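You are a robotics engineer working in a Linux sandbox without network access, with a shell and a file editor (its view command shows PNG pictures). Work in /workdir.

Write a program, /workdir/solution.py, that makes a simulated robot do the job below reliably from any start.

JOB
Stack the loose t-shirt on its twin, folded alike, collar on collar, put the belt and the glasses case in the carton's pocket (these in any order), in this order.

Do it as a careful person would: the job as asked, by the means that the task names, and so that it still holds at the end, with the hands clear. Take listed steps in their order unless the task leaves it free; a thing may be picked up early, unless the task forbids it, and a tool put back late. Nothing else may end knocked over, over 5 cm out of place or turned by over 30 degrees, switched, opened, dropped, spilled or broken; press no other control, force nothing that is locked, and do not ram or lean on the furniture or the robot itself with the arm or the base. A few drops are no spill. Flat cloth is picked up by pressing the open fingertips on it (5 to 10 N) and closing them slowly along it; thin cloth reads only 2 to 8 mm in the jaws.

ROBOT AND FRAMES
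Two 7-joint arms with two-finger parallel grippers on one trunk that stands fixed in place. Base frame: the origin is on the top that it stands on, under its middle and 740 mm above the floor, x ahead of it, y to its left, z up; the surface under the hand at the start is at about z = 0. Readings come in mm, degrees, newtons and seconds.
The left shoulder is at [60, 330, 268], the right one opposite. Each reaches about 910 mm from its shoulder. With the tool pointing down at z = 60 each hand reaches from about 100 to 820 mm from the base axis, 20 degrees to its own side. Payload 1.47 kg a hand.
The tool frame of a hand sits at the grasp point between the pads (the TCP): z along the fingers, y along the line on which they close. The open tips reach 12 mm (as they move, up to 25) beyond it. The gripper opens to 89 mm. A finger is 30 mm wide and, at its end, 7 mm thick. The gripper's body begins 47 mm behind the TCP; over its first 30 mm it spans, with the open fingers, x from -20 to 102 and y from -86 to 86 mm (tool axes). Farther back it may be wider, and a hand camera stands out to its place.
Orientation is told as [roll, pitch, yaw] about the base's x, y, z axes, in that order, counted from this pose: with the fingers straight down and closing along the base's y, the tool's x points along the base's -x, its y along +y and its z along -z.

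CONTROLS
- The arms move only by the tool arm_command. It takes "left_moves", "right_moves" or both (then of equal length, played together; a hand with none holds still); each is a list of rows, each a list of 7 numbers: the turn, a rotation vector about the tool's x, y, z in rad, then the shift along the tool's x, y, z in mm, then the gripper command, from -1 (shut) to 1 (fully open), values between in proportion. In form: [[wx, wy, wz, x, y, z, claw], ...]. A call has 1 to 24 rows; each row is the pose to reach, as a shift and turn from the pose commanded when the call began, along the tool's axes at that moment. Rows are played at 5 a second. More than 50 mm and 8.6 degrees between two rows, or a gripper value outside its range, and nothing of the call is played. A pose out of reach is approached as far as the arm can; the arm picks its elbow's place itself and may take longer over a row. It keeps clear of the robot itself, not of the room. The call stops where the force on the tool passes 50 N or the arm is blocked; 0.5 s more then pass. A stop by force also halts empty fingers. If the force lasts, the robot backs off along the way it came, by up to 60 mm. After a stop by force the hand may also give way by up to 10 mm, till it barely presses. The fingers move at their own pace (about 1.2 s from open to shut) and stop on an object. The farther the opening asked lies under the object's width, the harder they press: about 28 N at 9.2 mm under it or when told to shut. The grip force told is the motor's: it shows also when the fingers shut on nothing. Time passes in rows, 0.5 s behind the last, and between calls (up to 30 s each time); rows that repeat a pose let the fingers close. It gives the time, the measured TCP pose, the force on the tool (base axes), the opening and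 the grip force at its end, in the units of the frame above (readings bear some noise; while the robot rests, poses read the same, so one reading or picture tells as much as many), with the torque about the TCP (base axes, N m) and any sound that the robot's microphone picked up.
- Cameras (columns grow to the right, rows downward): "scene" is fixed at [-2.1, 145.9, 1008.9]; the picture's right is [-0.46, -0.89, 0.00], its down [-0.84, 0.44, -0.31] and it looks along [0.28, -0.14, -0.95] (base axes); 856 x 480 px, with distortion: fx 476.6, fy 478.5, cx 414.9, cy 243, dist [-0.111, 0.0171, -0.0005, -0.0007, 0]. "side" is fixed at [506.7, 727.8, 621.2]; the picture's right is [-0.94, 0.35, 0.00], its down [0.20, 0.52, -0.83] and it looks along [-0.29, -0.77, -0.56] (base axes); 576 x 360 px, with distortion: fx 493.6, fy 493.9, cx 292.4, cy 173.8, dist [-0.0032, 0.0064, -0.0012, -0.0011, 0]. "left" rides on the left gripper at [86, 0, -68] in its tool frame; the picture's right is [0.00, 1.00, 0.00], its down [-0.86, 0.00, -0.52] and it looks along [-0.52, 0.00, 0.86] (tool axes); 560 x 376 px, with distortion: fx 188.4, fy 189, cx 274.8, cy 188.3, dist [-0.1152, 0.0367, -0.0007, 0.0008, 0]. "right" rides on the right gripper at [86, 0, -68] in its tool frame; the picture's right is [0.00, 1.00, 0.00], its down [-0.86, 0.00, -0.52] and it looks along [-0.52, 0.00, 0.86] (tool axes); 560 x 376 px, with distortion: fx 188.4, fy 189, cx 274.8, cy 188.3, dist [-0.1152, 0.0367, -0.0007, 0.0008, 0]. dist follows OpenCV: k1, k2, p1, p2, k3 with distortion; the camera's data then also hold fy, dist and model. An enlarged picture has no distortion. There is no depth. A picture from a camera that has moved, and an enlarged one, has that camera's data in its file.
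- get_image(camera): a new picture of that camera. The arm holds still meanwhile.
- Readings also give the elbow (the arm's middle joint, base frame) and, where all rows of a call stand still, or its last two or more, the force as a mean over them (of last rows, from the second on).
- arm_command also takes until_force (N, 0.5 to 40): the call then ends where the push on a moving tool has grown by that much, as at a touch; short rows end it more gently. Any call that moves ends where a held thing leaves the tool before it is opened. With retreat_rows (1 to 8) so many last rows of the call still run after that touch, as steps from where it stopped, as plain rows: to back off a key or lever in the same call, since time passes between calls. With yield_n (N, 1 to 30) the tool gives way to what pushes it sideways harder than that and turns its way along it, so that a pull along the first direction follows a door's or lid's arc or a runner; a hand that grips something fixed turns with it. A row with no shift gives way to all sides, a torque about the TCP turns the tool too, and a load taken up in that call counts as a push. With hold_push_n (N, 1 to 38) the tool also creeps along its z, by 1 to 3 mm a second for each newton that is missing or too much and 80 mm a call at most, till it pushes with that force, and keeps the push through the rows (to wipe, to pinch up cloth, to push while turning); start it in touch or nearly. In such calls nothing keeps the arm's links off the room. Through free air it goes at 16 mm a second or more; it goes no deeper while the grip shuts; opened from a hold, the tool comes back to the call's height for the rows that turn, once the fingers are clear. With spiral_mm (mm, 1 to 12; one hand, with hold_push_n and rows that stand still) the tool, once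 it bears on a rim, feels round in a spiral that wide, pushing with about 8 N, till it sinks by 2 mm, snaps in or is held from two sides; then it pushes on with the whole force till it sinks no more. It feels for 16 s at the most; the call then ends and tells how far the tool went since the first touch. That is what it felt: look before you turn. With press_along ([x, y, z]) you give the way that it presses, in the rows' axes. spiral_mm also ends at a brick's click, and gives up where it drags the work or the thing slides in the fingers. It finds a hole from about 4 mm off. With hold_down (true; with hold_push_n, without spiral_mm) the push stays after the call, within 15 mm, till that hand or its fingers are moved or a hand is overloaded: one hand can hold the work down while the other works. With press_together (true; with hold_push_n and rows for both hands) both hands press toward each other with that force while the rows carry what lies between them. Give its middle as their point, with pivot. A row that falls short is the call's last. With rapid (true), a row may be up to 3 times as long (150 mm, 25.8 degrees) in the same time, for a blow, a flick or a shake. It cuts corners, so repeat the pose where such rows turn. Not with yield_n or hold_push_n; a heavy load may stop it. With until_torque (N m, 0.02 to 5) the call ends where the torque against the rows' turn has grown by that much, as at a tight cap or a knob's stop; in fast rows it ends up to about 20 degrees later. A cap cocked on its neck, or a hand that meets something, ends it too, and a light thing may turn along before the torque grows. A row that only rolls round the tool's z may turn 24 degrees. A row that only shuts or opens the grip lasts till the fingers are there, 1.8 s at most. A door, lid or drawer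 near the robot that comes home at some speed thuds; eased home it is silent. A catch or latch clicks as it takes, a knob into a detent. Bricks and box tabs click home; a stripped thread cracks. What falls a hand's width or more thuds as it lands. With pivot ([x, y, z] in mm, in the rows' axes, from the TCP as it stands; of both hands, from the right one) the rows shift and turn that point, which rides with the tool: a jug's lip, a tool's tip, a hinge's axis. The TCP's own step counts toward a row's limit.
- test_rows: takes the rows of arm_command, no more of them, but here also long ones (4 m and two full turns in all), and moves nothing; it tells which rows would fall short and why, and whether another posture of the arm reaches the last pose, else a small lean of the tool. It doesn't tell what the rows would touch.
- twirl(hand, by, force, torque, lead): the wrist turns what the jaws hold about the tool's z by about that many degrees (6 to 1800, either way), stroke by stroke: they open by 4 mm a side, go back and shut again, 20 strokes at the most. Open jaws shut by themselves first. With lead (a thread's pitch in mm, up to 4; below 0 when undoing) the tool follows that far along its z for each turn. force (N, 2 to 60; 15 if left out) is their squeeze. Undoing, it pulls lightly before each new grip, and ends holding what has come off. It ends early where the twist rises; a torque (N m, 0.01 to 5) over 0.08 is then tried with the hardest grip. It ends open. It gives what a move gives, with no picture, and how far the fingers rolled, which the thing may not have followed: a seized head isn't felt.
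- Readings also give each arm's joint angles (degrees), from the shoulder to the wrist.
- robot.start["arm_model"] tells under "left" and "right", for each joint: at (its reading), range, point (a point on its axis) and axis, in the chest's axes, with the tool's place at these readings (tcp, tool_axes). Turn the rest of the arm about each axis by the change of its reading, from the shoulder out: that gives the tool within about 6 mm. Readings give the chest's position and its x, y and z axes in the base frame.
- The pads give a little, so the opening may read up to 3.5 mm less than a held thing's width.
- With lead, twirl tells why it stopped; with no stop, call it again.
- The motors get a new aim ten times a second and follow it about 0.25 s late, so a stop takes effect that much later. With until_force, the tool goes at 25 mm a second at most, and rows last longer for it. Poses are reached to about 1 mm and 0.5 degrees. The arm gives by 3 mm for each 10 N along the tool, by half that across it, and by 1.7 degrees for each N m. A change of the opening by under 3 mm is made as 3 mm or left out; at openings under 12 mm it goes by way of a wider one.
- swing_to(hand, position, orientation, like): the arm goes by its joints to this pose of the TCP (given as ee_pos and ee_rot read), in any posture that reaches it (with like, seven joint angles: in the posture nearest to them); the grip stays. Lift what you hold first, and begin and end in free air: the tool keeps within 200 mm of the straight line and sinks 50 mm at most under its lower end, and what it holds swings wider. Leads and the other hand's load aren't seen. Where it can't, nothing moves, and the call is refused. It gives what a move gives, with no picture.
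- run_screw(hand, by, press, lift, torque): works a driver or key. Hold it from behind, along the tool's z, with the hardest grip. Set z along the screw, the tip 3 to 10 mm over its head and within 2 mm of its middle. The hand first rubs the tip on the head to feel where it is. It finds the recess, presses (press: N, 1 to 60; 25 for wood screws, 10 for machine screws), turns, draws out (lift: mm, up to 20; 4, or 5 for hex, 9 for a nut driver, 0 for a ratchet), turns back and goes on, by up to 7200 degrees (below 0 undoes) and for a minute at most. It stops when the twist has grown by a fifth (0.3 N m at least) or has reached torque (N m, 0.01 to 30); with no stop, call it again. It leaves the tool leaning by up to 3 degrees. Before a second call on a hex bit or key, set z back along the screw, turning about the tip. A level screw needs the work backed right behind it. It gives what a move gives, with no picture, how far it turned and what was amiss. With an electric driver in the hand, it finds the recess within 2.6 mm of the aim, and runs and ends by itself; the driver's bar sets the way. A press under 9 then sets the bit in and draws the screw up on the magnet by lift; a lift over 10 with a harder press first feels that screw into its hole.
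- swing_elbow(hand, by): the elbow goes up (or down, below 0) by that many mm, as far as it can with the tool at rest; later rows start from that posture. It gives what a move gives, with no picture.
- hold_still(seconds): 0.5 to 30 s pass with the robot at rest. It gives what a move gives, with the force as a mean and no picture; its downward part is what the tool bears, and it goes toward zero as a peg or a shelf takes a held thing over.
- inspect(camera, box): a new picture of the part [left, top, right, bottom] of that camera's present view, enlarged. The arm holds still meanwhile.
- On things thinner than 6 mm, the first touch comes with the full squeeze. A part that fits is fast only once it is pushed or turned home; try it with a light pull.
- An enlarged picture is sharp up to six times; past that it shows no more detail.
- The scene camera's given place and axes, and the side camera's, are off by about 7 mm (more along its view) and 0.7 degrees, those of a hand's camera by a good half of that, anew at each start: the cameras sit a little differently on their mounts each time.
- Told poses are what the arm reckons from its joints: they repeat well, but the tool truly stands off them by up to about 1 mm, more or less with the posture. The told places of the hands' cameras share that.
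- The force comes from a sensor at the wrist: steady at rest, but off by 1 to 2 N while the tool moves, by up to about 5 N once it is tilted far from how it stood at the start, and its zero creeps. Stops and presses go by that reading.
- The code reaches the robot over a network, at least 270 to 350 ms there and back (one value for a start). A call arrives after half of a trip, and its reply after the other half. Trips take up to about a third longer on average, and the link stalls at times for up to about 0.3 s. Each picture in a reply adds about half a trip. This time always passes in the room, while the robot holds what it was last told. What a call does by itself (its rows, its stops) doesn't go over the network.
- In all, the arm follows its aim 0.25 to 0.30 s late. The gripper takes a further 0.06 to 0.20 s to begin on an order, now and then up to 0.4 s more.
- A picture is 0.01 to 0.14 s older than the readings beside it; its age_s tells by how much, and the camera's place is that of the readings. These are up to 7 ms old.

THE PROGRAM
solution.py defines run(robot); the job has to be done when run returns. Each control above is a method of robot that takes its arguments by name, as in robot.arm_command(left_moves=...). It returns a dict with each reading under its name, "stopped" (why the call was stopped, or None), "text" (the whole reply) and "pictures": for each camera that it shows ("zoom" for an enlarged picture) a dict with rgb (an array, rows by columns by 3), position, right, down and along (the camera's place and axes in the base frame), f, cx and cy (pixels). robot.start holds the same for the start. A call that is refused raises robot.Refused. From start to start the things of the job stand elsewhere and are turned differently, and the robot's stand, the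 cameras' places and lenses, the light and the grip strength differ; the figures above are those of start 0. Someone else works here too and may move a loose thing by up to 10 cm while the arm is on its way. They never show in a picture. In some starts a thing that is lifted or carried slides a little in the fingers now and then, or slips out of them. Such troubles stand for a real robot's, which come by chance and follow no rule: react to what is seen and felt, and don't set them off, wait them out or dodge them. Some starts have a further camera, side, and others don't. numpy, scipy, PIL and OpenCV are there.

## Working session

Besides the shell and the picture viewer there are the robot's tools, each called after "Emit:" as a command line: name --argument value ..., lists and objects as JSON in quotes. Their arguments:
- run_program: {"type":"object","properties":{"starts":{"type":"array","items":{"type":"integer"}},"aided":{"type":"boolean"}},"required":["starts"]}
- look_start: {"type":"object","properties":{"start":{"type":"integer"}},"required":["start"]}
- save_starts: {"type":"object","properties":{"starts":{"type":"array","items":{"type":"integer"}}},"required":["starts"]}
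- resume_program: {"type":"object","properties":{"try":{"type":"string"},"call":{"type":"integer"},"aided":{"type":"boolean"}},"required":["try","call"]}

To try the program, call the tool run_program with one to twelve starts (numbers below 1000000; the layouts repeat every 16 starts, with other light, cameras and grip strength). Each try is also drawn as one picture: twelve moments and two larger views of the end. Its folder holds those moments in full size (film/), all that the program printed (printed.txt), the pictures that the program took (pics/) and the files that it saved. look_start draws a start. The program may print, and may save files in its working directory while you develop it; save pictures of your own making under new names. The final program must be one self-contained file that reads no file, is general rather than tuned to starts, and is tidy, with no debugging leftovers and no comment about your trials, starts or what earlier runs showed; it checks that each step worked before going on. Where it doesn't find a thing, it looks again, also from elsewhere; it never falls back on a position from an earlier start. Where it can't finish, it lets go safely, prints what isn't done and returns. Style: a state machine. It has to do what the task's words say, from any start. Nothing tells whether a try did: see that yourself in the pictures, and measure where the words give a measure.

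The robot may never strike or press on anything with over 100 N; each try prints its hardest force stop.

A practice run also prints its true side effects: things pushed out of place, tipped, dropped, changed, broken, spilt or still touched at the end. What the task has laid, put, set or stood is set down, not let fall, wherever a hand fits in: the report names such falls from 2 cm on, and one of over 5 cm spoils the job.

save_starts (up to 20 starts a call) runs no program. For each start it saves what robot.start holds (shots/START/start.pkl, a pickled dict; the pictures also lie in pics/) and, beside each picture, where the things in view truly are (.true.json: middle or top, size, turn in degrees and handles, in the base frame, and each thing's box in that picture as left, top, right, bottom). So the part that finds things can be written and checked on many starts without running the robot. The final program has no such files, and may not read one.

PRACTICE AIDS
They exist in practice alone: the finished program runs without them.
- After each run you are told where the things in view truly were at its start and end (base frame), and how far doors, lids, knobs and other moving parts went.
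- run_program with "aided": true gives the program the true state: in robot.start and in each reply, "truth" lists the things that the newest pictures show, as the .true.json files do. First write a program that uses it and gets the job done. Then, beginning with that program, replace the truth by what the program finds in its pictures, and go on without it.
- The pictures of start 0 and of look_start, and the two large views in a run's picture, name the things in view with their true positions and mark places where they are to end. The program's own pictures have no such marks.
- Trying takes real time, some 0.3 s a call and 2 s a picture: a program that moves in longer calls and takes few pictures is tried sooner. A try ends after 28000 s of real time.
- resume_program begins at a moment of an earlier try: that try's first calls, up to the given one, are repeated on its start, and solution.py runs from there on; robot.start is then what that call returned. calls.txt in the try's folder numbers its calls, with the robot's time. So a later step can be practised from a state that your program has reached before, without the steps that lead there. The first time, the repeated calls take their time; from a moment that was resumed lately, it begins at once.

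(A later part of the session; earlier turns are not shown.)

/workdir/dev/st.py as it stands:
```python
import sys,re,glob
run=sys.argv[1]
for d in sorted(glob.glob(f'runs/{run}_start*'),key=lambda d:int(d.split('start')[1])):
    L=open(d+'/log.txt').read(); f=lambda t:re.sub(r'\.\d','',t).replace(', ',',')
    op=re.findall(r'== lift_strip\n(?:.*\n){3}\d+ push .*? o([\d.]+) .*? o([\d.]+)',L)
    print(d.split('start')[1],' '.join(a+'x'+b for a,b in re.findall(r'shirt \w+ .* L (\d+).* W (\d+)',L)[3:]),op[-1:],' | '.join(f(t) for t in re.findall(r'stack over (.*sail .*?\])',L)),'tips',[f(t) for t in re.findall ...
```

Emit:
run_program --starts '[288,289,290,291,292,293,294,295,296,297,298,299]'

```text
start 288: the program ran to its end; ended at 337 s after 146 calls; force stops 0; side effects: none; picture: runs/027_start288/film.png
truly, at the start (base frame, mm): yellow t-shirt middle [536.0, -81.0, 30.0], its own corners (two of the hem, then the upper outer ends) [[505.0, -103.0, 7.0], [533.0, -100.0, 1.0], [609.0, -153.0, 1.0], [488.0, 11.0, 1.0]], the middle of its top edge [573.0, -47.0, 1.0], 21% lying open; belt middle [129.0, 42.0, 13.0], turned -114.0 degrees; carton's pocket top [446.0, 108.0, 4.0], turned -88.0 degrees; glasses case middle [225.0, 121.0, 18.0], turned 17.0 degrees; folded yellow t-shirt middle [437.0, 269.0, 14.0], turned -88.0 degrees; returns carton middle [441.0, 227.0, 23.0], turned -88.0 degrees; scrap tray middle [378.0, 517.0, 20.0], turned -90.0 degrees
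truly, at the end (base frame, mm): yellow t-shirt middle [421.0, 273.0, 37.0], its own corners (two of the hem, then the upper outer ends) [[512.0, 287.0, 34.0], [503.0, 255.0, 36.0], [470.0, 245.0, 38.0], [446.0, 321.0, 37.0]], the middle of its top edge [533.0, 284.0, 26.0], 27% lying open; belt middle [376.0, 101.0, 17.0], turned -171.0 degrees; carton's pocket top [446.0, 108.0, 4.0], turned -88.0 degrees; glasses case middle [504.0, 110.0, 22.0], turned 91.0 degrees; little bottle middle [324.0, -497.0, 39.0], turned -45.0 degrees; little bottle middle [456.0, -501.0, 39.0], turned -120.0 degrees; soap middle [390.0, -525.0, 28.0], turned -82.0 degrees; nail brush middle [324.0, -565.0, 35.0], turned -96.0 degrees; little bottle middle [456.0, -565.0, 39.0], turned -95.0 degrees; scrap tray middle [378.0, 517.0, 20.0], turned -90.0 degrees; soap middle [390.0, -605.0, 28.0], turned -96.0 degrees; little bottle middle [456.0, -629.0, 39.0], turned -70.0 degrees; gift box middle [338.0, -565.0, 17.0], turned 0.0 degrees; blue roller middle [398.0, 654.0, 40.0], turned -90.0 degrees; folded yellow t-shirt middle [438.0, 269.0, 14.0], turned -88.0 degrees; returns carton middle [441.0, 227.0, 23.0], turned -88.0 degrees

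start 289: the program ran to its end; ended at 399 s after 166 calls; force stops 0; side effects: none; picture: runs/027_start289/film.png
truly, at the start (base frame, mm): yellow t-shirt middle [431.0, 84.0, 30.0], its own corners (two of the hem, then the upper outer ends) [[404.0, 58.0, 8.0], [431.0, 65.0, 1.0], [514.0, 22.0, 1.0], [372.0, 169.0, 1.0]], the middle of its top edge [463.0, 123.0, 1.0], 22% lying open; belt middle [192.0, 356.0, 13.0], turned -164.0 degrees; carton's pocket top [463.0, 307.0, 4.0], turned -92.0 degrees; glasses case middle [210.0, 522.0, 18.0], turned 22.0 degrees; returns carton middle [466.0, 426.0, 23.0], turned -92.0 degrees; thumb nut middle [311.0, 985.0, 70.0], turned -90.0 degrees
truly, at the end (base frame, mm): yellow t-shirt middle [458.0, 471.0, 37.0], its own corners (two of the hem, then the upper outer ends) [[540.0, 484.0, 34.0], [523.0, 424.0, 32.0], [479.0, 404.0, 39.0], [502.0, 514.0, 33.0]], the middle of its top edge [579.0, 463.0, 26.0], 28% lying open; belt middle [389.0, 312.0, 17.0], turned 74.0 degrees; carton's pocket top [463.0, 307.0, 4.0], turned -92.0 degrees; glasses case middle [516.0, 304.0, 22.0], turned -92.0 degrees; little bottle middle [456.0, -429.0, 39.0], turned -70.0 degrees; soap middle [390.0, -405.0, 28.0], turned -96.0 degrees; nail brush middle [324.0, -365.0, 35.0], turned -96.0 degrees; little bottle middle [456.0, -365.0, 39.0], turned -95.0 degrees; folded yellow t-shirt middle [467.0, 469.0, 14.0], turned -92.0 degrees; returns carton middle [467.0, 426.0, 23.0], turned -92.0 degrees; soap middle [390.0, -325.0, 28.0], turned -82.0 degrees; little bottle middle [324.0, -297.0, 39.0], turned -45.0 degrees; little bottle middle [456.0, -301.0, 39.0], turned -120.0 degrees; gift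 box middle [338.0, -365.0, 17.0], turned 0.0 degrees; pink towel middle [338.0, -646.0, 4.0], its own corners [[188.0, -502.0, 3.0], [196.0, -780.0, 7.0], [487.0, -793.0, 3.0], [487.0, -497.0, 3.0]], 97% lying open; scrap tray middle [378.0, 717.0, 20.0], turned -90.0 degrees

start 290: the program ran to its end; ended at 355 s after 147 calls; force stops 0; side effects: none; picture: runs/027_start290/film.png
truly, at the start (base frame, mm): yellow t-shirt middle [463.0, -113.0, 30.0], its own corners (two of the hem, then the upper outer ends) [[428.0, -128.0, 7.0], [455.0, -131.0, 1.0], [516.0, -202.0, 1.0], [440.0, -12.0, 1.0]], the middle of its top edge [507.0, -90.0, 1.0], 21% lying open; belt middle [243.0, 125.0, 13.0], turned -174.0 degrees; carton's pocket top [433.0, 116.0, 4.0], turned -90.0 degrees; glasses case middle [176.0, 239.0, 18.0], turned 157.0 degrees; folded yellow t-shirt middle [431.0, 277.0, 14.0], turned -91.0 degrees; returns carton middle [433.0, 235.0, 23.0], turned -90.0 degrees; scrap tray middle [378.0, 517.0, 20.0], turned -90.0 degrees
truly, at the end (base frame, mm): yellow t-shirt middle [425.0, 281.0, 37.0], its own corners (two of the hem, then the upper outer ends) [[504.0, 297.0, 34.0], [490.0, 232.0, 32.0], [453.0, 235.0, 44.0], [477.0, 335.0, 34.0]], the middle of its top edge [530.0, 274.0, 36.0], 28% lying open; belt middle [360.0, 119.0, 17.0], turned 96.0 degrees; carton's pocket top [433.0, 116.0, 4.0], turned -90.0 degrees; glasses case middle [487.0, 114.0, 22.0], turned -90.0 degrees; little bottle middle [324.0, -497.0, 39.0], turned -45.0 degrees; little bottle middle [456.0, -501.0, 39.0], turned -120.0 degrees; soap middle [390.0, -525.0, 28.0], turned -82.0 degrees; nail brush middle [324.0, -565.0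, 35.0], turned -96.0 degrees; little bottle middle [456.0, -565.0, 39.0], turned -95.0 degrees; scrap tray middle [378.0, 517.0, 20.0], turned -90.0 degrees; soap middle [390.0, -605.0, 28.0], turned -96.0 degrees; little bottle middle [456.0, -629.0, 39.0], turned -70.0 degrees; gift box middle [338.0, -565.0, 17.0], turned 0.0 degrees; folded yellow t-shirt middle [432.0, 278.0, 14.0], turned -91.0 degrees; blue roller middle [398.0, 654.0, 40.0], turned -90.0 degrees; returns carton middle [433.0, 235.0, 23.0], turned -90.0 degrees

start 291: the program ran to its end; ended at 339 s after 148 calls; force stops 0; side effects: none; picture: runs/027_start291/film.png
truly, at the start (base frame, mm): yellow t-shirt middle [456.0, -105.0, 30.0], its own corners (two of the hem, then the upper outer ends) [[419.0, -113.0, 7.0], [446.0, -121.0, 1.0], [495.0, -200.0, 1.0], [448.0, -1.0, 1.0]], the middle of its top edge [503.0, -88.0, 1.0], 21% lying open; belt middle [217.0, 68.0, 13.0], turned 11.0 degrees; carton's pocket top [457.0, 115.0, 4.0], turned -91.0 degrees; glasses case middle [80.0, 150.0, 18.0], turned -31.0 degrees; returns carton middle [460.0, 234.0, 23.0], turned -91.0 degrees; folded yellow t-shirt middle [458.0, 277.0, 14.0], turned -92.0 degrees
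truly, at the end (base frame, mm): yellow t-shirt middle [448.0, 273.0, 37.0], its own corners (two of the hem, then the upper outer ends) [[536.0, 286.0, 35.0], [525.0, 185.0, 32.0], [498.0, 215.0, 36.0], [483.0, 345.0, 39.0]], the middle of its top edge [562.0, 279.0, 26.0], 28% lying open; belt middle [384.0, 114.0, 17.0], turned -20.0 degrees; carton's pocket top [457.0, 115.0, 4.0], turned -91.0 degrees; glasses case middle [513.0, 112.0, 22.0], turned -92.0 degrees; little bottle middle [406.0, -501.0, 39.0], turned -120.0 degrees; soap middle [340.0, -525.0, 28.0], turned -82.0 degrees; little bottle middle [406.0, -565.0, 39.0], turned -95.0 degrees; little bottle middle [274.0, -497.0, 39.0], turned -45.0 degrees; nail brush middle [274.0, -565.0, 35.0], turned -96.0 degrees; soap middle [340.0, -605.0, 28.0], turned -96.0 degrees; scrap tray middle [328.0, 517.0, 20.0], turned -90.0 degrees; little bottle middle [406.0, -629.0, 39.0], turned -70.0 degrees; blue roller middle [348.0, 654.0, 40.0], turned -90.0 degrees; gift box middle [288.0, -565.0, 17.0], turned 0.0 degrees; folded yellow t-shirt middle [459.0, 277.0, 14.0], turned -92.0 degrees; returns carton middle [460.0, 234.0, 23.0], turned -91.0 degrees

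start 292: the program ran to its end; ended at 351 s after 146 calls; force stops 0; side effects: none; picture: runs/027_start292/film.png
truly, at the start (base frame, mm): yellow t-shirt middle [518.0, -102.0, 30.0], its own corners (two of the hem, then the upper outer ends) [[482.0, -115.0, 8.0], [510.0, -120.0, 1.0], [567.0, -193.0, 1.0], [500.0, 0.0, 1.0]], the middle of its top edge [563.0, -81.0, 2.0], 21% lying open; belt middle [139.0, 177.0, 13.0], turned -34.0 degrees; carton's pocket top [453.0, 116.0, 4.0], turned -92.0 degrees; glasses case middle [231.0, 173.0, 18.0], turned 179.0 degrees; folded yellow t-shirt middle [456.0, 278.0, 14.0], turned -92.0 degrees; returns carton middle [457.0, 235.0, 23.0], turned -92.0 degrees; scrap tray middle [378.0, 517.0, 20.0], turned -90.0 degrees
truly, at the end (base frame, mm): yellow t-shirt middle [448.0, 280.0, 37.0], its own corners (two of the hem, then the upper outer ends) [[525.0, 288.0, 35.0], [526.0, 225.0, 29.0], [471.0, 228.0, 42.0], [490.0, 349.0, 34.0]], the middle of its top edge [567.0, 275.0, 26.0], 29% lying open; belt middle [379.0, 118.0, 17.0], turned -66.0 degrees; carton's pocket top [453.0, 116.0, 4.0], turned -92.0 degrees; glasses case middle [509.0, 117.0, 22.0], turned -92.0 degrees; little bottle middle [324.0, -497.0, 39.0], turned -45.0 degrees; little bottle middle [456.0, -501.0, 39.0], turned -120.0 degrees; soap middle [390.0, -525.0, 28.0], turned -82.0 degrees; nail brush middle [324.0, -565.0, 35.0], turned -96.0 degrees; little bottle middle [456.0, -565.0, 39.0], turned -95.0 degrees; scrap tray middle [378.0, 517.0, 20.0], turned -90.0 degrees; soap middle [390.0, -605.0, 28.0], turned -96.0 degrees; little bottle middle [456.0, -629.0, 39.0], turned -70.0 degrees;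 gift box middle [338.0, -565.0, 17.0], turned 0.0 degrees; blue roller middle [398.0, 654.0, 40.0], turned -90.0 degrees; folded yellow t-shirt middle [457.0, 278.0, 14.0], turned -92.0 degrees; returns carton middle [457.0, 235.0, 23.0], turned -92.0 degrees

start 293: the program ran to its end; ended at 338 s after 146 calls; force stops 0; side effects: none; picture: runs/027_start293/film.png
truly, at the start (base frame, mm): yellow t-shirt middle [488.0, -113.0, 30.0], its own corners (two of the hem, then the upper outer ends) [[454.0, -129.0, 7.0], [481.0, -131.0, 1.0], [545.0, -199.0, 1.0], [461.0, -13.0, 1.0]], the middle of its top edge [531.0, -88.0, 1.0], 21% lying open; belt middle [227.0, 73.0, 13.0], turned -96.0 degrees; carton's pocket top [431.0, 110.0, 4.0], turned -92.0 degrees; glasses case middle [173.0, 235.0, 18.0], turned 42.0 degrees; folded yellow t-shirt middle [435.0, 272.0, 14.0], turned -93.0 degrees; returns carton middle [436.0, 229.0, 23.0], turned -92.0 degrees; scrap tray middle [378.0, 517.0, 20.0], turned -90.0 degrees
truly, at the end (base frame, mm): yellow t-shirt middle [421.0, 273.0, 37.0], its own corners (two of the hem, then the upper outer ends) [[496.0, 276.0, 33.0], [500.0, 211.0, 32.0], [445.0, 254.0, 30.0], [483.0, 319.0, 35.0]], the middle of its top edge [536.0, 263.0, 26.0], 28% lying open; belt middle [357.0, 111.0, 17.0], turned -159.0 degrees; carton's pocket top [431.0, 110.0, 4.0], turned -92.0 degrees; glasses case middle [488.0, 106.0, 22.0], turned 87.0 degrees; little bottle middle [324.0, -497.0, 39.0], turned -45.0 degrees; little bottle middle [456.0, -501.0, 39.0], turned -120.0 degrees; soap middle [390.0, -525.0, 28.0], turned -82.0 degrees; nail brush middle [324.0, -565.0, 35.0], turned -96.0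 degrees; little bottle middle [456.0, -565.0, 39.0], turned -95.0 degrees; scrap tray middle [378.0, 517.0, 20.0], turned -90.0 degrees; soap middle [390.0, -605.0, 28.0], turned -96.0 degrees; little bottle middle [456.0, -629.0, 39.0], turned -70.0 degrees; gift box middle [338.0, -565.0, 17.0], turned 0.0 degrees; blue roller middle [398.0, 654.0, 40.0], turned -90.0 degrees; folded yellow t-shirt middle [436.0, 272.0, 14.0], turned -93.0 degrees; returns carton middle [436.0, 229.0, 23.0], turned -92.0 degrees

start 294: the program ran to its end; ended at 348 s after 146 calls; force stops 0; side effects: none; picture: runs/027_start294/film.png
truly, at the start (base frame, mm): yellow t-shirt middle [490.0, -109.0, 30.0], its own corners (two of the hem, then the upper outer ends) [[452.0, -110.0, 8.0], [476.0, -123.0, 1.0], [510.0, -210.0, 1.0], [502.0, -6.0, 1.0]], the middle of its top edge [539.0, -101.0, 1.0], 21% lying open; belt middle [187.0, 109.0, 13.0], turned -90.0 degrees; carton's pocket top [436.0, 104.0, 4.0], turned -89.0 degrees; glasses case middle [186.0, 244.0, 18.0], turned -31.0 degrees; folded yellow t-shirt middle [431.0, 266.0, 14.0], turned -90.0 degrees; returns carton middle [434.0, 223.0, 23.0], turned -89.0 degrees; scrap tray middle [378.0, 517.0, 20.0], turned -90.0 degrees; blue roller middle [398.0, 654.0, 40.0], turned -90.0 degrees; blue roller middle [398.0, 706.0, 40.0], turned -90.0 degrees
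truly, at the end (base frame, mm): yellow t-shirt middle [415.0, 268.0, 36.0], its own corners (two of the hem, then the upper outer ends) [[502.0, 294.0, 35.0], [503.0, 247.0, 37.0], [479.0, 245.0, 37.0], [464.0, 314.0, 34.0]], the middle of its top edge [531.0, 265.0, 30.0], 27% lying open; belt middle [371.0, 102.0, 17.0], turned -118.0 degrees; carton's pocket top [436.0, 104.0, 4.0], turned -89.0 degrees; glasses case middle [499.0, 106.0, 22.0], turned 91.0 degrees; little bottle middle [324.0, -497.0, 39.0], turned -45.0 degrees; little bottle middle [456.0, -501.0, 39.0], turned -120.0 degrees; soap middle [390.0, -525.0, 28.0], turned -82.0 degrees; nail brush middle [324.0, -565.0, 35.0], turned -96.0 degrees; little bottle middle [456.0, -565.0, 39.0], turned -95.0 degrees; scrap tray middle [378.0, 517.0, 20.0], turned -90.0 degrees; soap middle [390.0, -605.0, 28.0], turned -96.0 degrees; little bottle middle [456.0, -629.0, 39.0], turned -70.0 degrees; gift box middle [338.0, -565.0, 17.0], turned 0.0 degrees; blue roller middle [398.0, 654.0, 40.0], turned -90.0 degrees; folded yellow t-shirt middle [432.0, 266.0, 14.0], turned -89.0 degrees; returns carton middle [434.0, 223.0, 23.0], turned -89.0 degrees

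start 295: the program ran to its end; ended at 336 s after 146 calls; force stops 0; side effects: none; picture: runs/027_start295/film.png
truly, at the start (base frame, mm): yellow t-shirt middle [506.0, -123.0, 30.0], its own corners (two of the hem, then the upper outer ends) [[470.0, -133.0, 8.0], [496.0, -139.0, 1.0], [550.0, -216.0, 1.0], [494.0, -19.0, 1.0]], the middle of its top edge [552.0, -104.0, 1.0], 22% lying open; belt middle [176.0, 89.0, 13.0], turned 110.0 degrees; carton's pocket top [507.0, 114.0, 4.0], turned -86.0 degrees; glasses case middle [225.0, 294.0, 18.0], turned 164.0 degrees; folded yellow t-shirt middle [494.0, 275.0, 14.0], turned -87.0 degrees; returns carton middle [500.0, 233.0, 23.0], turned -86.0 degrees; scrap tray middle [378.0, 517.0, 20.0], turned -90.0 degrees; blue roller middle [398.0, 654.0, 40.0], turned -90.0 degrees
truly, at the end (base frame, mm): yellow t-shirt middle [478.0, 275.0, 36.0], its own corners (two of the hem, then the upper outer ends) [[556.0, 298.0, 33.0], [548.0, 253.0, 30.0], [536.0, 251.0, 35.0], [525.0, 318.0, 33.0]], the middle of its top edge [600.0, 283.0, 26.0], 29% lying open; belt middle [435.0, 111.0, 17.0], turned 84.0 degrees; carton's pocket top [507.0, 114.0, 4.0], turned -86.0 degrees; glasses case middle [560.0, 118.0, 22.0], turned 93.0 degrees; little bottle middle [324.0, -497.0, 39.0], turned -45.0 degrees; little bottle middle [456.0, -501.0, 39.0], turned -120.0 degrees; soap middle [390.0, -525.0, 28.0], turned -82.0 degrees; nail brush middle [324.0, -565.0, 35.0], turned -96.0 degrees; little bottle middle [456.0, -565.0, 39.0], turned -95.0 degrees; scrap tray middle [378.0, 517.0, 20.0], turned -90.0 degrees; soap middle [390.0, -605.0, 28.0], turned -96.0 degrees; little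 bottle middle [456.0, -629.0, 39.0], turned -70.0 degrees; gift box middle [338.0, -565.0, 17.0], turned 0.0 degrees; blue roller middle [398.0, 654.0, 40.0], turned -90.0 degrees; folded yellow t-shirt middle [496.0, 275.0, 14.0], turned -87.0 degrees; blue roller middle [398.0, 706.0, 40.0], turned -90.0 degrees

start 296: the program ran to its end; ended at 456 s after 191 calls; force stops 0; side effects: set box was pushed out of place; set towel was pushed out of place; picture: runs/027_start296/film.png
truly, at the start (base frame, mm): yellow t-shirt middle [521.0, 205.0, 30.0], its own corners (two of the hem, then the upper outer ends) [[494.0, 179.0, 8.0], [521.0, 186.0, 1.0], [604.0, 144.0, 1.0], [461.0, 290.0, 1.0]], the middle of its top edge [553.0, 244.0, 1.0], 21% lying open; belt middle [141.0, 600.0, 13.0], turned 0.0 degrees; carton's pocket top [424.0, 409.0, 4.0], turned -91.0 degrees; glasses case middle [180.0, 440.0, 18.0], turned -99.0 degrees; little bottle middle [456.0, -201.0, 39.0], turned -120.0 degrees; little bottle middle [324.0, -197.0, 39.0], turned -45.0 degrees; soap middle [390.0, -225.0, 28.0], turned -82.0 degrees; little bottle middle [456.0, -265.0, 39.0], turned -95.0 degrees; scrap tray middle [378.0, 817.0, 20.0], turned -90.0 degrees; nail brush middle [324.0, -265.0, 35.0], turned -96.0 degrees; soap middle [390.0, -305.0, 28.0], turned -96.0 degrees
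truly, at the end (base frame, mm): yellow t-shirt middle [218.0, -372.0, 15.0], its own corners (two of the hem, then the upper outer ends) [[199.0, -177.0, 2.0], [416.0, -269.0, 9.0], [131.0, -420.0, 16.0], [186.0, -396.0, 1.0]], the middle of its top edge [156.0, -505.0, 2.0], 41% lying open; belt middle [141.0, 600.0, 13.0], turned 0.0 degrees; carton's pocket top [424.0, 409.0, 4.0], turned -91.0 degrees; glasses case middle [180.0, 440.0, 18.0], turned -99.0 degrees; nail brush middle [388.0, -505.0, 35.0], turned -46.0 degrees; little bottle middle [337.0, -459.0, 39.0], turned 2.0 degrees; soap middle [402.0, -430.0, 28.0], turned -32.0 degrees; soap middle [462.0, -481.0, 28.0], turned -45.0 degrees; little bottle middle [473.0, -402.0, 39.0], turned -43.0 degrees; little bottle middle [424.0, -362.0, 39.0], turned -68.0 degrees; gift box middle [402.0, -497.0, 17.0], turned 50.0 degrees; little bottle middle [524.0, -443.0, 39.0], turned -18.0 degrees; returns carton middle [425.0, 528.0, 23.0], turned -91.0 degrees; folded yellow t-shirt middle [423.0, 571.0, 14.0], turned -91.0 degrees; pink towel middle [445.0, -668.0, 3.0], its own corners [[358.0, -706.0, 19.0], [301.0, -737.0, -73.0], [571.0, -742.0, -35.0], [545.0, -497.0, 5.0]], 39% lying open
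flatten: a move ended early (stopped in row 14 (left hand): the held thing left the tool; the commanded pose is now the measured one)
spread: the fingers caught no cloth
spread: the fingers caught no cloth
spread: the fingers caught no cloth
spread: the fingers caught no cloth
spread: the fingers caught no cloth
Not done: the t-shirt is not stacked neatly on its twin.
Not done: the glasses case is not in the pocket.
Not done: the belt is not in the pocket.

start 297: the program ran to its end; ended at 334 s after 146 calls; force stops 0; side effects: none; picture: runs/027_start297/film.png
truly, at the start (base frame, mm): yellow t-shirt middle [456.0, -116.0, 30.0], its own corners (two of the hem, then the upper outer ends) [[428.0, -141.0, 7.0], [455.0, -135.0, 1.0], [536.0, -180.0, 1.0], [399.0, -29.0, 1.0]], the middle of its top edge [489.0, -79.0, 1.0], 21% lying open; belt middle [193.0, 66.0, 13.0], turned -146.0 degrees; carton's pocket top [433.0, 116.0, 4.0], turned -90.0 degrees; glasses case middle [60.0, 162.0, 18.0], turned -151.0 degrees; folded yellow t-shirt middle [431.0, 277.0, 14.0], turned -91.0 degrees; returns carton middle [433.0, 235.0, 23.0], turned -90.0 degrees; scrap tray middle [378.0, 517.0, 20.0], turned -90.0 degrees
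truly, at the end (base frame, mm): yellow t-shirt middle [420.0, 274.0, 36.0], its own corners (two of the hem, then the upper outer ends) [[503.0, 285.0, 34.0], [493.0, 230.0, 35.0], [462.0, 248.0, 30.0], [470.0, 315.0, 34.0]], the middle of its top edge [537.0, 283.0, 26.0], 29% lying open; belt middle [361.0, 114.0, 17.0], turned -176.0 degrees; carton's pocket top [433.0, 116.0, 4.0], turned -90.0 degrees; glasses case middle [490.0, 114.0, 22.0], turned -90.0 degrees; little bottle middle [324.0, -497.0, 39.0], turned -45.0 degrees; little bottle middle [456.0, -501.0, 39.0], turned -120.0 degrees; soap middle [390.0, -525.0, 28.0], turned -82.0 degrees; nail brush middle [324.0, -565.0, 35.0], turned -96.0 degrees; little bottle middle [456.0, -565.0, 39.0], turned -95.0 degrees; scrap tray middle [378.0, 517.0, 20.0], turned -90.0 degrees; soap middle [390.0, -605.0, 28.0], turned -96.0 degrees; little bottle middle [456.0, -629.0, 39.0], turned -70.0 degrees; gift box middle [338.0, -565.0, 17.0], turned 0.0 degrees; folded yellow t-shirt middle [432.0, 277.0, 14.0], turned -91.0 degrees; blue roller middle [398.0, 654.0, 40.0], turned -90.0 degrees; returns carton middle [433.0, 235.0, 23.0], turned -90.0 degrees

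start 298: the program ran to its end; ended at 333 s after 146 calls; force stops 0; side effects: none; picture: runs/027_start298/film.png
truly, at the start (base frame, mm): yellow t-shirt middle [489.0, -102.0, 30.0], its own corners (two of the hem, then the upper outer ends) [[460.0, -126.0, 8.0], [487.0, -121.0, 1.0], [567.0, -169.0, 1.0], [436.0, -12.0, 1.0]], the middle of its top edge [524.0, -66.0, 1.0], 21% lying open; belt middle [158.0, 18.0, 13.0], turned 46.0 degrees; carton's pocket top [412.0, 119.0, 4.0], turned -89.0 degrees; glasses case middle [89.0, 174.0, 18.0], turned 16.0 degrees; folded yellow t-shirt middle [407.0, 280.0, 14.0], turned -89.0 degrees; returns carton middle [410.0, 238.0, 23.0], turned -89.0 degrees; scrap tray middle [378.0, 517.0, 20.0], turned -90.0 degrees
truly, at the end (base frame, mm): yellow t-shirt middle [394.0, 285.0, 37.0], its own corners (two of the hem, then the upper outer ends) [[474.0, 297.0, 33.0], [478.0, 238.0, 32.0], [421.0, 248.0, 35.0], [439.0, 322.0, 36.0]], the middle of its top edge [510.0, 279.0, 26.0], 27% lying open; belt middle [341.0, 114.0, 17.0], turned 17.0 degrees; carton's pocket top [412.0, 119.0, 4.0], turned -89.0 degrees; glasses case middle [474.0, 118.0, 22.0], turned 91.0 degrees; little bottle middle [324.0, -497.0, 39.0], turned -45.0 degrees; little bottle middle [456.0, -501.0, 39.0], turned -120.0 degrees; soap middle [390.0, -525.0, 28.0], turned -82.0 degrees; nail brush middle [324.0, -565.0, 35.0], turned -96.0 degrees; little bottle middle [456.0, -565.0, 39.0], turned -95.0 degrees; scrap tray middle [378.0, 517.0, 20.0], turned -90.0 degrees; soap middle [390.0, -605.0, 28.0], turned -96.0 degrees; little bottle middle [456.0, -629.0, 39.0], turned -70.0 degrees; gift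 box middle [338.0, -565.0, 17.0], turned 0.0 degrees; folded yellow t-shirt middle [408.0, 280.0, 14.0], turned -89.0 degrees; blue roller middle [398.0, 654.0, 40.0], turned -90.0 degrees; returns carton middle [410.0, 238.0, 23.0], turned -89.0 degrees

start 299: the program ran to its end; ended at 392 s after 165 calls; force stops 0; side effects: none; picture: runs/027_start299/film.png
truly, at the start (base frame, mm): yellow t-shirt middle [429.0, 187.0, 30.0], its own corners (two of the hem, then the upper outer ends) [[392.0, 180.0, 7.0], [418.0, 171.0, 1.0], [465.0, 91.0, 1.0], [425.0, 291.0, 1.0]], the middle of its top edge [477.0, 202.0, 1.0], 21% lying open; belt middle [178.0, 378.0, 13.0], turned -170.0 degrees; carton's pocket top [421.0, 417.0, 4.0], turned -89.0 degrees; glasses case middle [78.0, 536.0, 18.0], turned -162.0 degrees; little bottle middle [456.0, -201.0, 39.0], turned -120.0 degrees; little bottle middle [324.0, -197.0, 39.0], turned -45.0 degrees; soap middle [390.0, -225.0, 28.0], turned -82.0 degrees; scrap tray middle [378.0, 817.0, 20.0], turned -90.0 degrees; little bottle middle [456.0, -265.0, 39.0], turned -95.0 degrees
truly, at the end (base frame, mm): yellow t-shirt middle [407.0, 575.0, 36.0], its own corners (two of the hem, then the upper outer ends) [[498.0, 592.0, 38.0], [486.0, 559.0, 37.0], [435.0, 583.0, 37.0], [424.0, 672.0, 30.0]], the middle of its top edge [523.0, 590.0, 26.0], 27% lying open; belt middle [352.0, 412.0, 17.0], turned 101.0 degrees; carton's pocket top [423.0, 418.0, 4.0], turned -89.0 degrees; glasses case middle [482.0, 418.0, 22.0], turned 91.0 degrees; little bottle middle [456.0, -329.0, 39.0], turned -70.0 degrees; returns carton middle [420.0, 537.0, 23.0], turned -89.0 degrees; pink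 towel middle [338.0, -546.0, 4.0], its own corners [[188.0, -402.0, 3.0], [196.0, -680.0, 7.0], [487.0, -693.0, 3.0], [487.0, -397.0, 3.0]], 97% lying open; soap middle [390.0, -305.0, 28.0], turned -96.0 degrees; folded yellow t-shirt middle [417.0, 580.0, 14.0], turned -89.0 degrees; nail brush middle [324.0, -265.0, 35.0], turned -96.0 degrees; little bottle middle [456.0, -265.0, 39.0], turned -95.0 degrees; soap middle [390.0, -225.0, 28.0], turned -82.0 degrees; gift box middle [338.0, -265.0, 17.0], turned 0.0 degrees; little bottle middle [324.0, -197.0, 39.0], turned -45.0 degrees; little bottle middle [456.0, -201.0, 39.0], turned -120.0 degrees
```

```bash
cd /workdir; ls runs | tail -20; python3 dev/st.py 027; cat runs/027_start296/log.txt | tail -80
```

```text
024_start278
024_start279
024_start280
024_start284
024_start285
024_start286
025_start275
026_start275
027_start288
027_start289
027_start290
027_start291
027_start292
027_start293
027_start294
027_start295
027_start296
027_start297
027_start298
027_start299
288 431x255 438x184 [('6.8', '6.5')] [[-3,5],[8,-2]] sail [-5,8] | [[-1,7],[17,-2]] sail [-2,7] tips ['[106,5]'] top 
289 437x244 436x175 436x176 [('7.3', '6.8')] [[12,0],[7,-4]] sail [15,9] | [[14,2],[3,-4]] sail [16,7] tips ['[119,-2]'] top 
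290 432x259 434x185 [('5.9', '6.4')] [[8,1],[5,-0]] sail [12,6] | [[8,5],[6,-0]] sail [14,3] tips ['[117,-2]'] top 
291 435x249 437x181 [('7.2', '6.1')] [[3,-4],[6,16]] sail [6,2] | [[4,-5],[6,16]] sail [5,-0] tips ['[111,6]'] top 
292 429x256 434x175 [('10.4', '7.8')] [[11,6],[1,5]] sail [10,5] | [[12,3],[4,6]] sail [12,6] tips ['[118,0]'] top 
293 432x251 434x178 [('7.3', '7.3')] [[3,3],[5,5]] sail [5,5] | [[4,1],[17,8]] sail [6,3] tips ['[110,-6]'] top 
294 433x255 436x178 [('8.0', '6.4')] [[-5,-1],[10,-0]] sail [-5,-2] | [[-2,-2],[22,-0]] sail [-4,-1] tips ['[106,-4]'] top 
295 428x256 433x183 [('6.5', '6.0')] [[1,2],[21,26]] sail [3,-0] | [[6,3],[21,26]] sail [6,-1] tips ['[115,-0]'] top 
296 327x282 336x303 330x329 328x350 []  tips [] top ["Trouble('a move ended early (stopped in row 14 (left hand): the held t", "Trouble('the fingers caught no cloth')", "Trouble('the fingers caught no cloth')", "Trouble('the fingers caught no cloth')", "Trouble('the fingers caught no cloth')", "Trouble('the fingers caught no cloth')"]
297 433x256 435x184 [('6.8', '6.8')] [[5,-6],[11,9]] sail [6,4] | [[7,-6],[14,10]] sail [8,2] tips ['[115,3]'] top 
298 428x251 437x172 [('7.3', '5.9')] [[0,-0],[7,0]] sail [4,6] | [[5,-1],[9,2]] sail [6,2] tips ['[113,-6]'] top 
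299 433x253 434x181 435x181 [('6.8', '6.0')] [[7,-3],[3,10]] sail [5,-4] | [[8,-2],[2,10]] sail [7,-4] tips ['[117,10]'] top 
125 arm_c t=300 l[465,10,195] F[-1,-1,0] o36.3 j[3,13,38,109,-9,60,0]
126 swing t=302 l[379,441,325] F[0,-1,0] o36.3 j[-19,-28,-1,127,0,80,-19]
127 arm_c t=303 r[225,-374,52] F[0,1,0] o3.7 j[-31,-29,20,174,12,51,96] stopped in row 2 (right hand): the force on the tool changed by as much as was asked; the commanded pose now lies on the row's line, as far along as the tool got
128 arm_c t=305 r[225,-374,53] F[-2,2,2] o39.2 j[-31,-29,20,174,12,51,96]
129 arm_c t=306 r[226,-374,113] F[1,0,0] o39.6 j[-30,-42,17,169,11,68,96]
130 arm_c t=307 r[225,-374,194] F[0,0,0] o39.6 j[-31,-49,14,159,8,86,95]
131 swing t=311 r[380,-470,325] F[0,0,0] o39.6 j[-22,-25,-1,125,-1,80,-23]
== read_shirt
132 arm_c t=314 l[225,-84,393] F[0,0,0] o88.4 j[-18,-41,63,101,26,88,44]
133 pic p133_read_shirt []
shirt x [470.0, -171.5] 0.0 L 330.0 W 329.0 A 51351.0 False False [[129, -55], [152, 69], [10, 149]]
134 swing t=318 l[226,-83,392] F[0,0,0] o88.4 j[68,-10,7,102,-13,83,76]
== spread
cuffs 58 [441.3, -62.2] [225.4, -378.4]
135 arm_c t=322 l[380,118,255] F[1,-1,0] o88.4 j[62,-20,-26,130,-9,68,-4] r[182,-433,224] F[0,0,0] o39.6 j[1,-58,-31,154,-18,98,-126]
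136 arm_c t=325 r[228,-384,36] F[0,0,0] o36.3 j[17,-27,-59,170,-14,47,-136]
137 push t=330 r[228,-382,29] F[0,1,7] o3.0 j[19,-25,-60,171,-14,45,-137]
138 arm_c t=331 r[208,-472,52] F[0,2,0] o3.0 j[-5,-35,-49,172,-36,48,-132]
139 arm_c t=334 l[442,-62,34] F[0,-1,0] o35.5 j[63,32,-19,110,15,41,-9]
140 push t=339 l[442,-63,24] F[-1,0,6] o0.0 j[63,33,-18,110,15,40,-10]
141 arm_c t=342 l[442,-63,24] F[-1,-1,0] o35.9 j[63,33,-18,110,15,40,-10]
142 arm_c t=343 l[441,-62,51] F[0,-1,-1] o35.9 j[63,30,-19,110,14,43,-8]
143 arm_c t=345 l[442,-62,36] F[0,0,0] o44.0 j[62,31,-18,110,14,41,-9]
144 push t=350 l[442,-63,24] F[0,-1,8] o0.0 j[62,33,-17,110,15,39,-9]
145 arm_c t=353 l[442,-63,25] F[0,0,0] o35.9 j[62,33,-17,110,14,40,-9]
146 arm_c t=354 l[441,-62,50] F[-1,0,-1] o35.9 j[62,30,-18,110,13,42,-8]
147 arm_c t=356 l[441,-62,36] F[0,0,-1] o52.2 j[62,31,-17,110,14,41,-8]
148 push t=359 l[443,-64,25] F[0,0,0] o25.5 j[61,33,-16,109,14,40,-8] stopped in row 8 (left hand): the held thing left the tool; the commanded pose is now the measured one
149 arm_c t=360 l[443,-64,25] F[0,0,0] o51.4 j[61,33,-16,109,14,40,-8]
150 arm_c t=362 l[443,-64,55] F[0,-1,-1] o51.4 j[62,29,-17,109,12,43,-7]
151 arm_c t=364 l[444,-64,55] F[0,-1,-1] o35.5 j[62,29,-17,109,12,44,-7]
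152 arm_c t=365 l[443,-64,86] F[0,0,0] o35.5 j[62,26,-18,108,10,47,-6]
TROUBLE Trouble('the fingers caught no cloth')
== recover
153 arm_c t=366 l[443,-64,196] F[0,-1,0] o35.5 j[62,18,-18,101,6,62,-3]
154 swing t=369 l[379,440,325] F[0,-1,0] o35.5 j[-18,-28,-1,127,0,80,-19]
155 arm_c t=371 r[208,-471,35] F[-1,2,2] o3.0 j[-3,-30,-52,172,-37,42,-133]
156 arm_c t=373 r[208,-471,35] F[-1,1,0] o39.6 j[-3,-30,-52,172,-37,42,-133]
157 arm_c t=374 r[208,-472,95] F[0,0,0] o40.0 j[-7,-46,-42,170,-32,62,-132]
158 arm_c t=376 r[209,-470,194] F[0,0,-1] o40.0 j[-6,-56,-32,158,-23,83,-132]
159 swing t=379 r[381,-470,325] F[0,1,0] o40.0 j[-21,-25,-2,125,-1,80,-23]
== read_shirt
160 arm_c t=384 l[203,-168,392] F[0,0,-1] o88.4 j[-35,-39,83,83,27,91,53]
161 pic p161_read_shirt []
shirt x [437.0, -273.0] 0.0 L 328.0 W 350.0 A 51687.5 False False [[142, -67], [164, 121], [19, 139]]
162 swing t=387 l[202,-168,392] F[-1,0,0] o88.4 j[78,7,3,84,-15,88,82]
== spread
cuffs 60 [409.3, -151.3] [206.1, -464.0]
163 arm_c t=391 l[380,30,255] F[0,0,0] o88.4 j[60,-7,-16,120,-2,67,0] r[158,-516,225] F[0,0,0] o40.0 j[-55,-49,-6,155,-4,81,32]
164 arm_c t=393 r[206,-468,36] F[-1,1,0] o35.5 j[-45,-18,-7,172,12,40,28]
165 push t=408 r[207,-467,28] F[1,0,6] o4.8 j[-44,-17,-7,172,13,37,28]
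166 arm_c t=409 r[187,-554,52] F[0,1,0] o4.4 j[-56,-20,-6,171,-4,29,32]
167 arm_c t=413 l[409,-152,34] F[0,0,-1] o35.9 j[64,38,-11,97,10,46,3]
168 push t=415 l[411,-152,25] F[0,0,1] o24.1 j[63,40,-11,96,10,45,3] stopped in row 7 (left hand): the held thing left the tool; the commanded pose is now the measured one
169 arm_c t=417 l[411,-153,25] F[0,-1,-1] o36.3 j[63,40,-11,96,10,45,3]
170 arm_c t=419 l[411,-153,54] F[0,0,0] o36.3 j[64,37,-11,96,9,48,4]
171 arm_c t=420 l[411,-153,54] F[0,0,0] o36.3 j[64,37,-11,96,9,48,4]
172 arm_c t=422 l[410,-152,84] F[0,0,-1] o36.3 j[64,34,-12,96,8,52,4]
173 arm_c t=423 l[409,-152,33] F[0,-1,0] o44.4 j[63,38,-10,97,9,45,4]
174 push t=426 l[410,-153,25] F[-1,0,0] o29.2 j[62,40,-10,96,9,45,4] stopped in row 7 (left hand): the held thing left the tool; the commanded pose is now the measured one
175 arm_c t=428 l[410,-153,25] F[0,0,-1] o44.4 j[62,40,-10,96,9,45,4]
176 arm_c t=429 l[410,-153,55] F[0,0,-1] o44.4 j[63,36,-10,96,8,48,4]
177 arm_c t=431 l[410,-153,55] F[0,0,-1] o36.3 j[63,36,-10,96,8,48,4]
178 arm_c t=432 l[410,-153,85] F[0,-1,-1] o36.3 j[63,34,-10,96,7,52,5]
179 arm_c t=434 l[409,-152,34] F[0,-1,0] o52.5 j[62,38,-9,97,8,46,4]
180 push t=437 l[411,-154,25] F[0,0,0] o15.9 j[62,40,-9,96,8,45,4] stopped in row 9 (left hand): the held thing left the tool; the commanded pose is now the measured one
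181 arm_c t=439 l[411,-154,25] F[0,0,-1] o52.2 j[62,40,-9,96,8,45,4]
182 arm_c t=440 l[411,-154,55] F[0,0,-1] o52.2 j[62,36,-9,96,7,48,5]
183 arm_c t=442 l[411,-154,55] F[0,0,-1] o35.9 j[62,36,-9,96,7,48,5]
184 arm_c t=443 l[411,-153,85] F[0,-1,-1] o35.9 j[62,34,-9,95,6,52,5]
TROUBLE Trouble('the fingers caught no cloth')
== recover
185 arm_c t=445 l[410,-153,195] F[0,0,-1] o35.9 j[61,26,-9,88,4,66,6]
186 swing t=448 l[381,440,326] F[0,-1,-1] o35.9 j[-18,-27,-1,127,0,80,-19]
187 arm_c t=450 r[186,-555,36] F[0,1,1] o4.4 j[-56,-16,-6,172,-4,24,32]
188 arm_c t=451 r[186,-554,35] F[-1,1,0] o39.2 j[-56,-16,-6,172,-4,24,32]
189 arm_c t=452 r[186,-554,95] F[0,1,0] o39.6 j[-56,-31,-5,169,-4,42,32]
190 arm_c t=454 r[186,-554,194] F[0,0,0] o39.6 j[-56,-43,-4,158,-4,65,33]
191 swing t=456 r[381,-470,326] F[0,1,0] o39.6 j[-22,-25,-1,125,0,80,-23]
== finish
```

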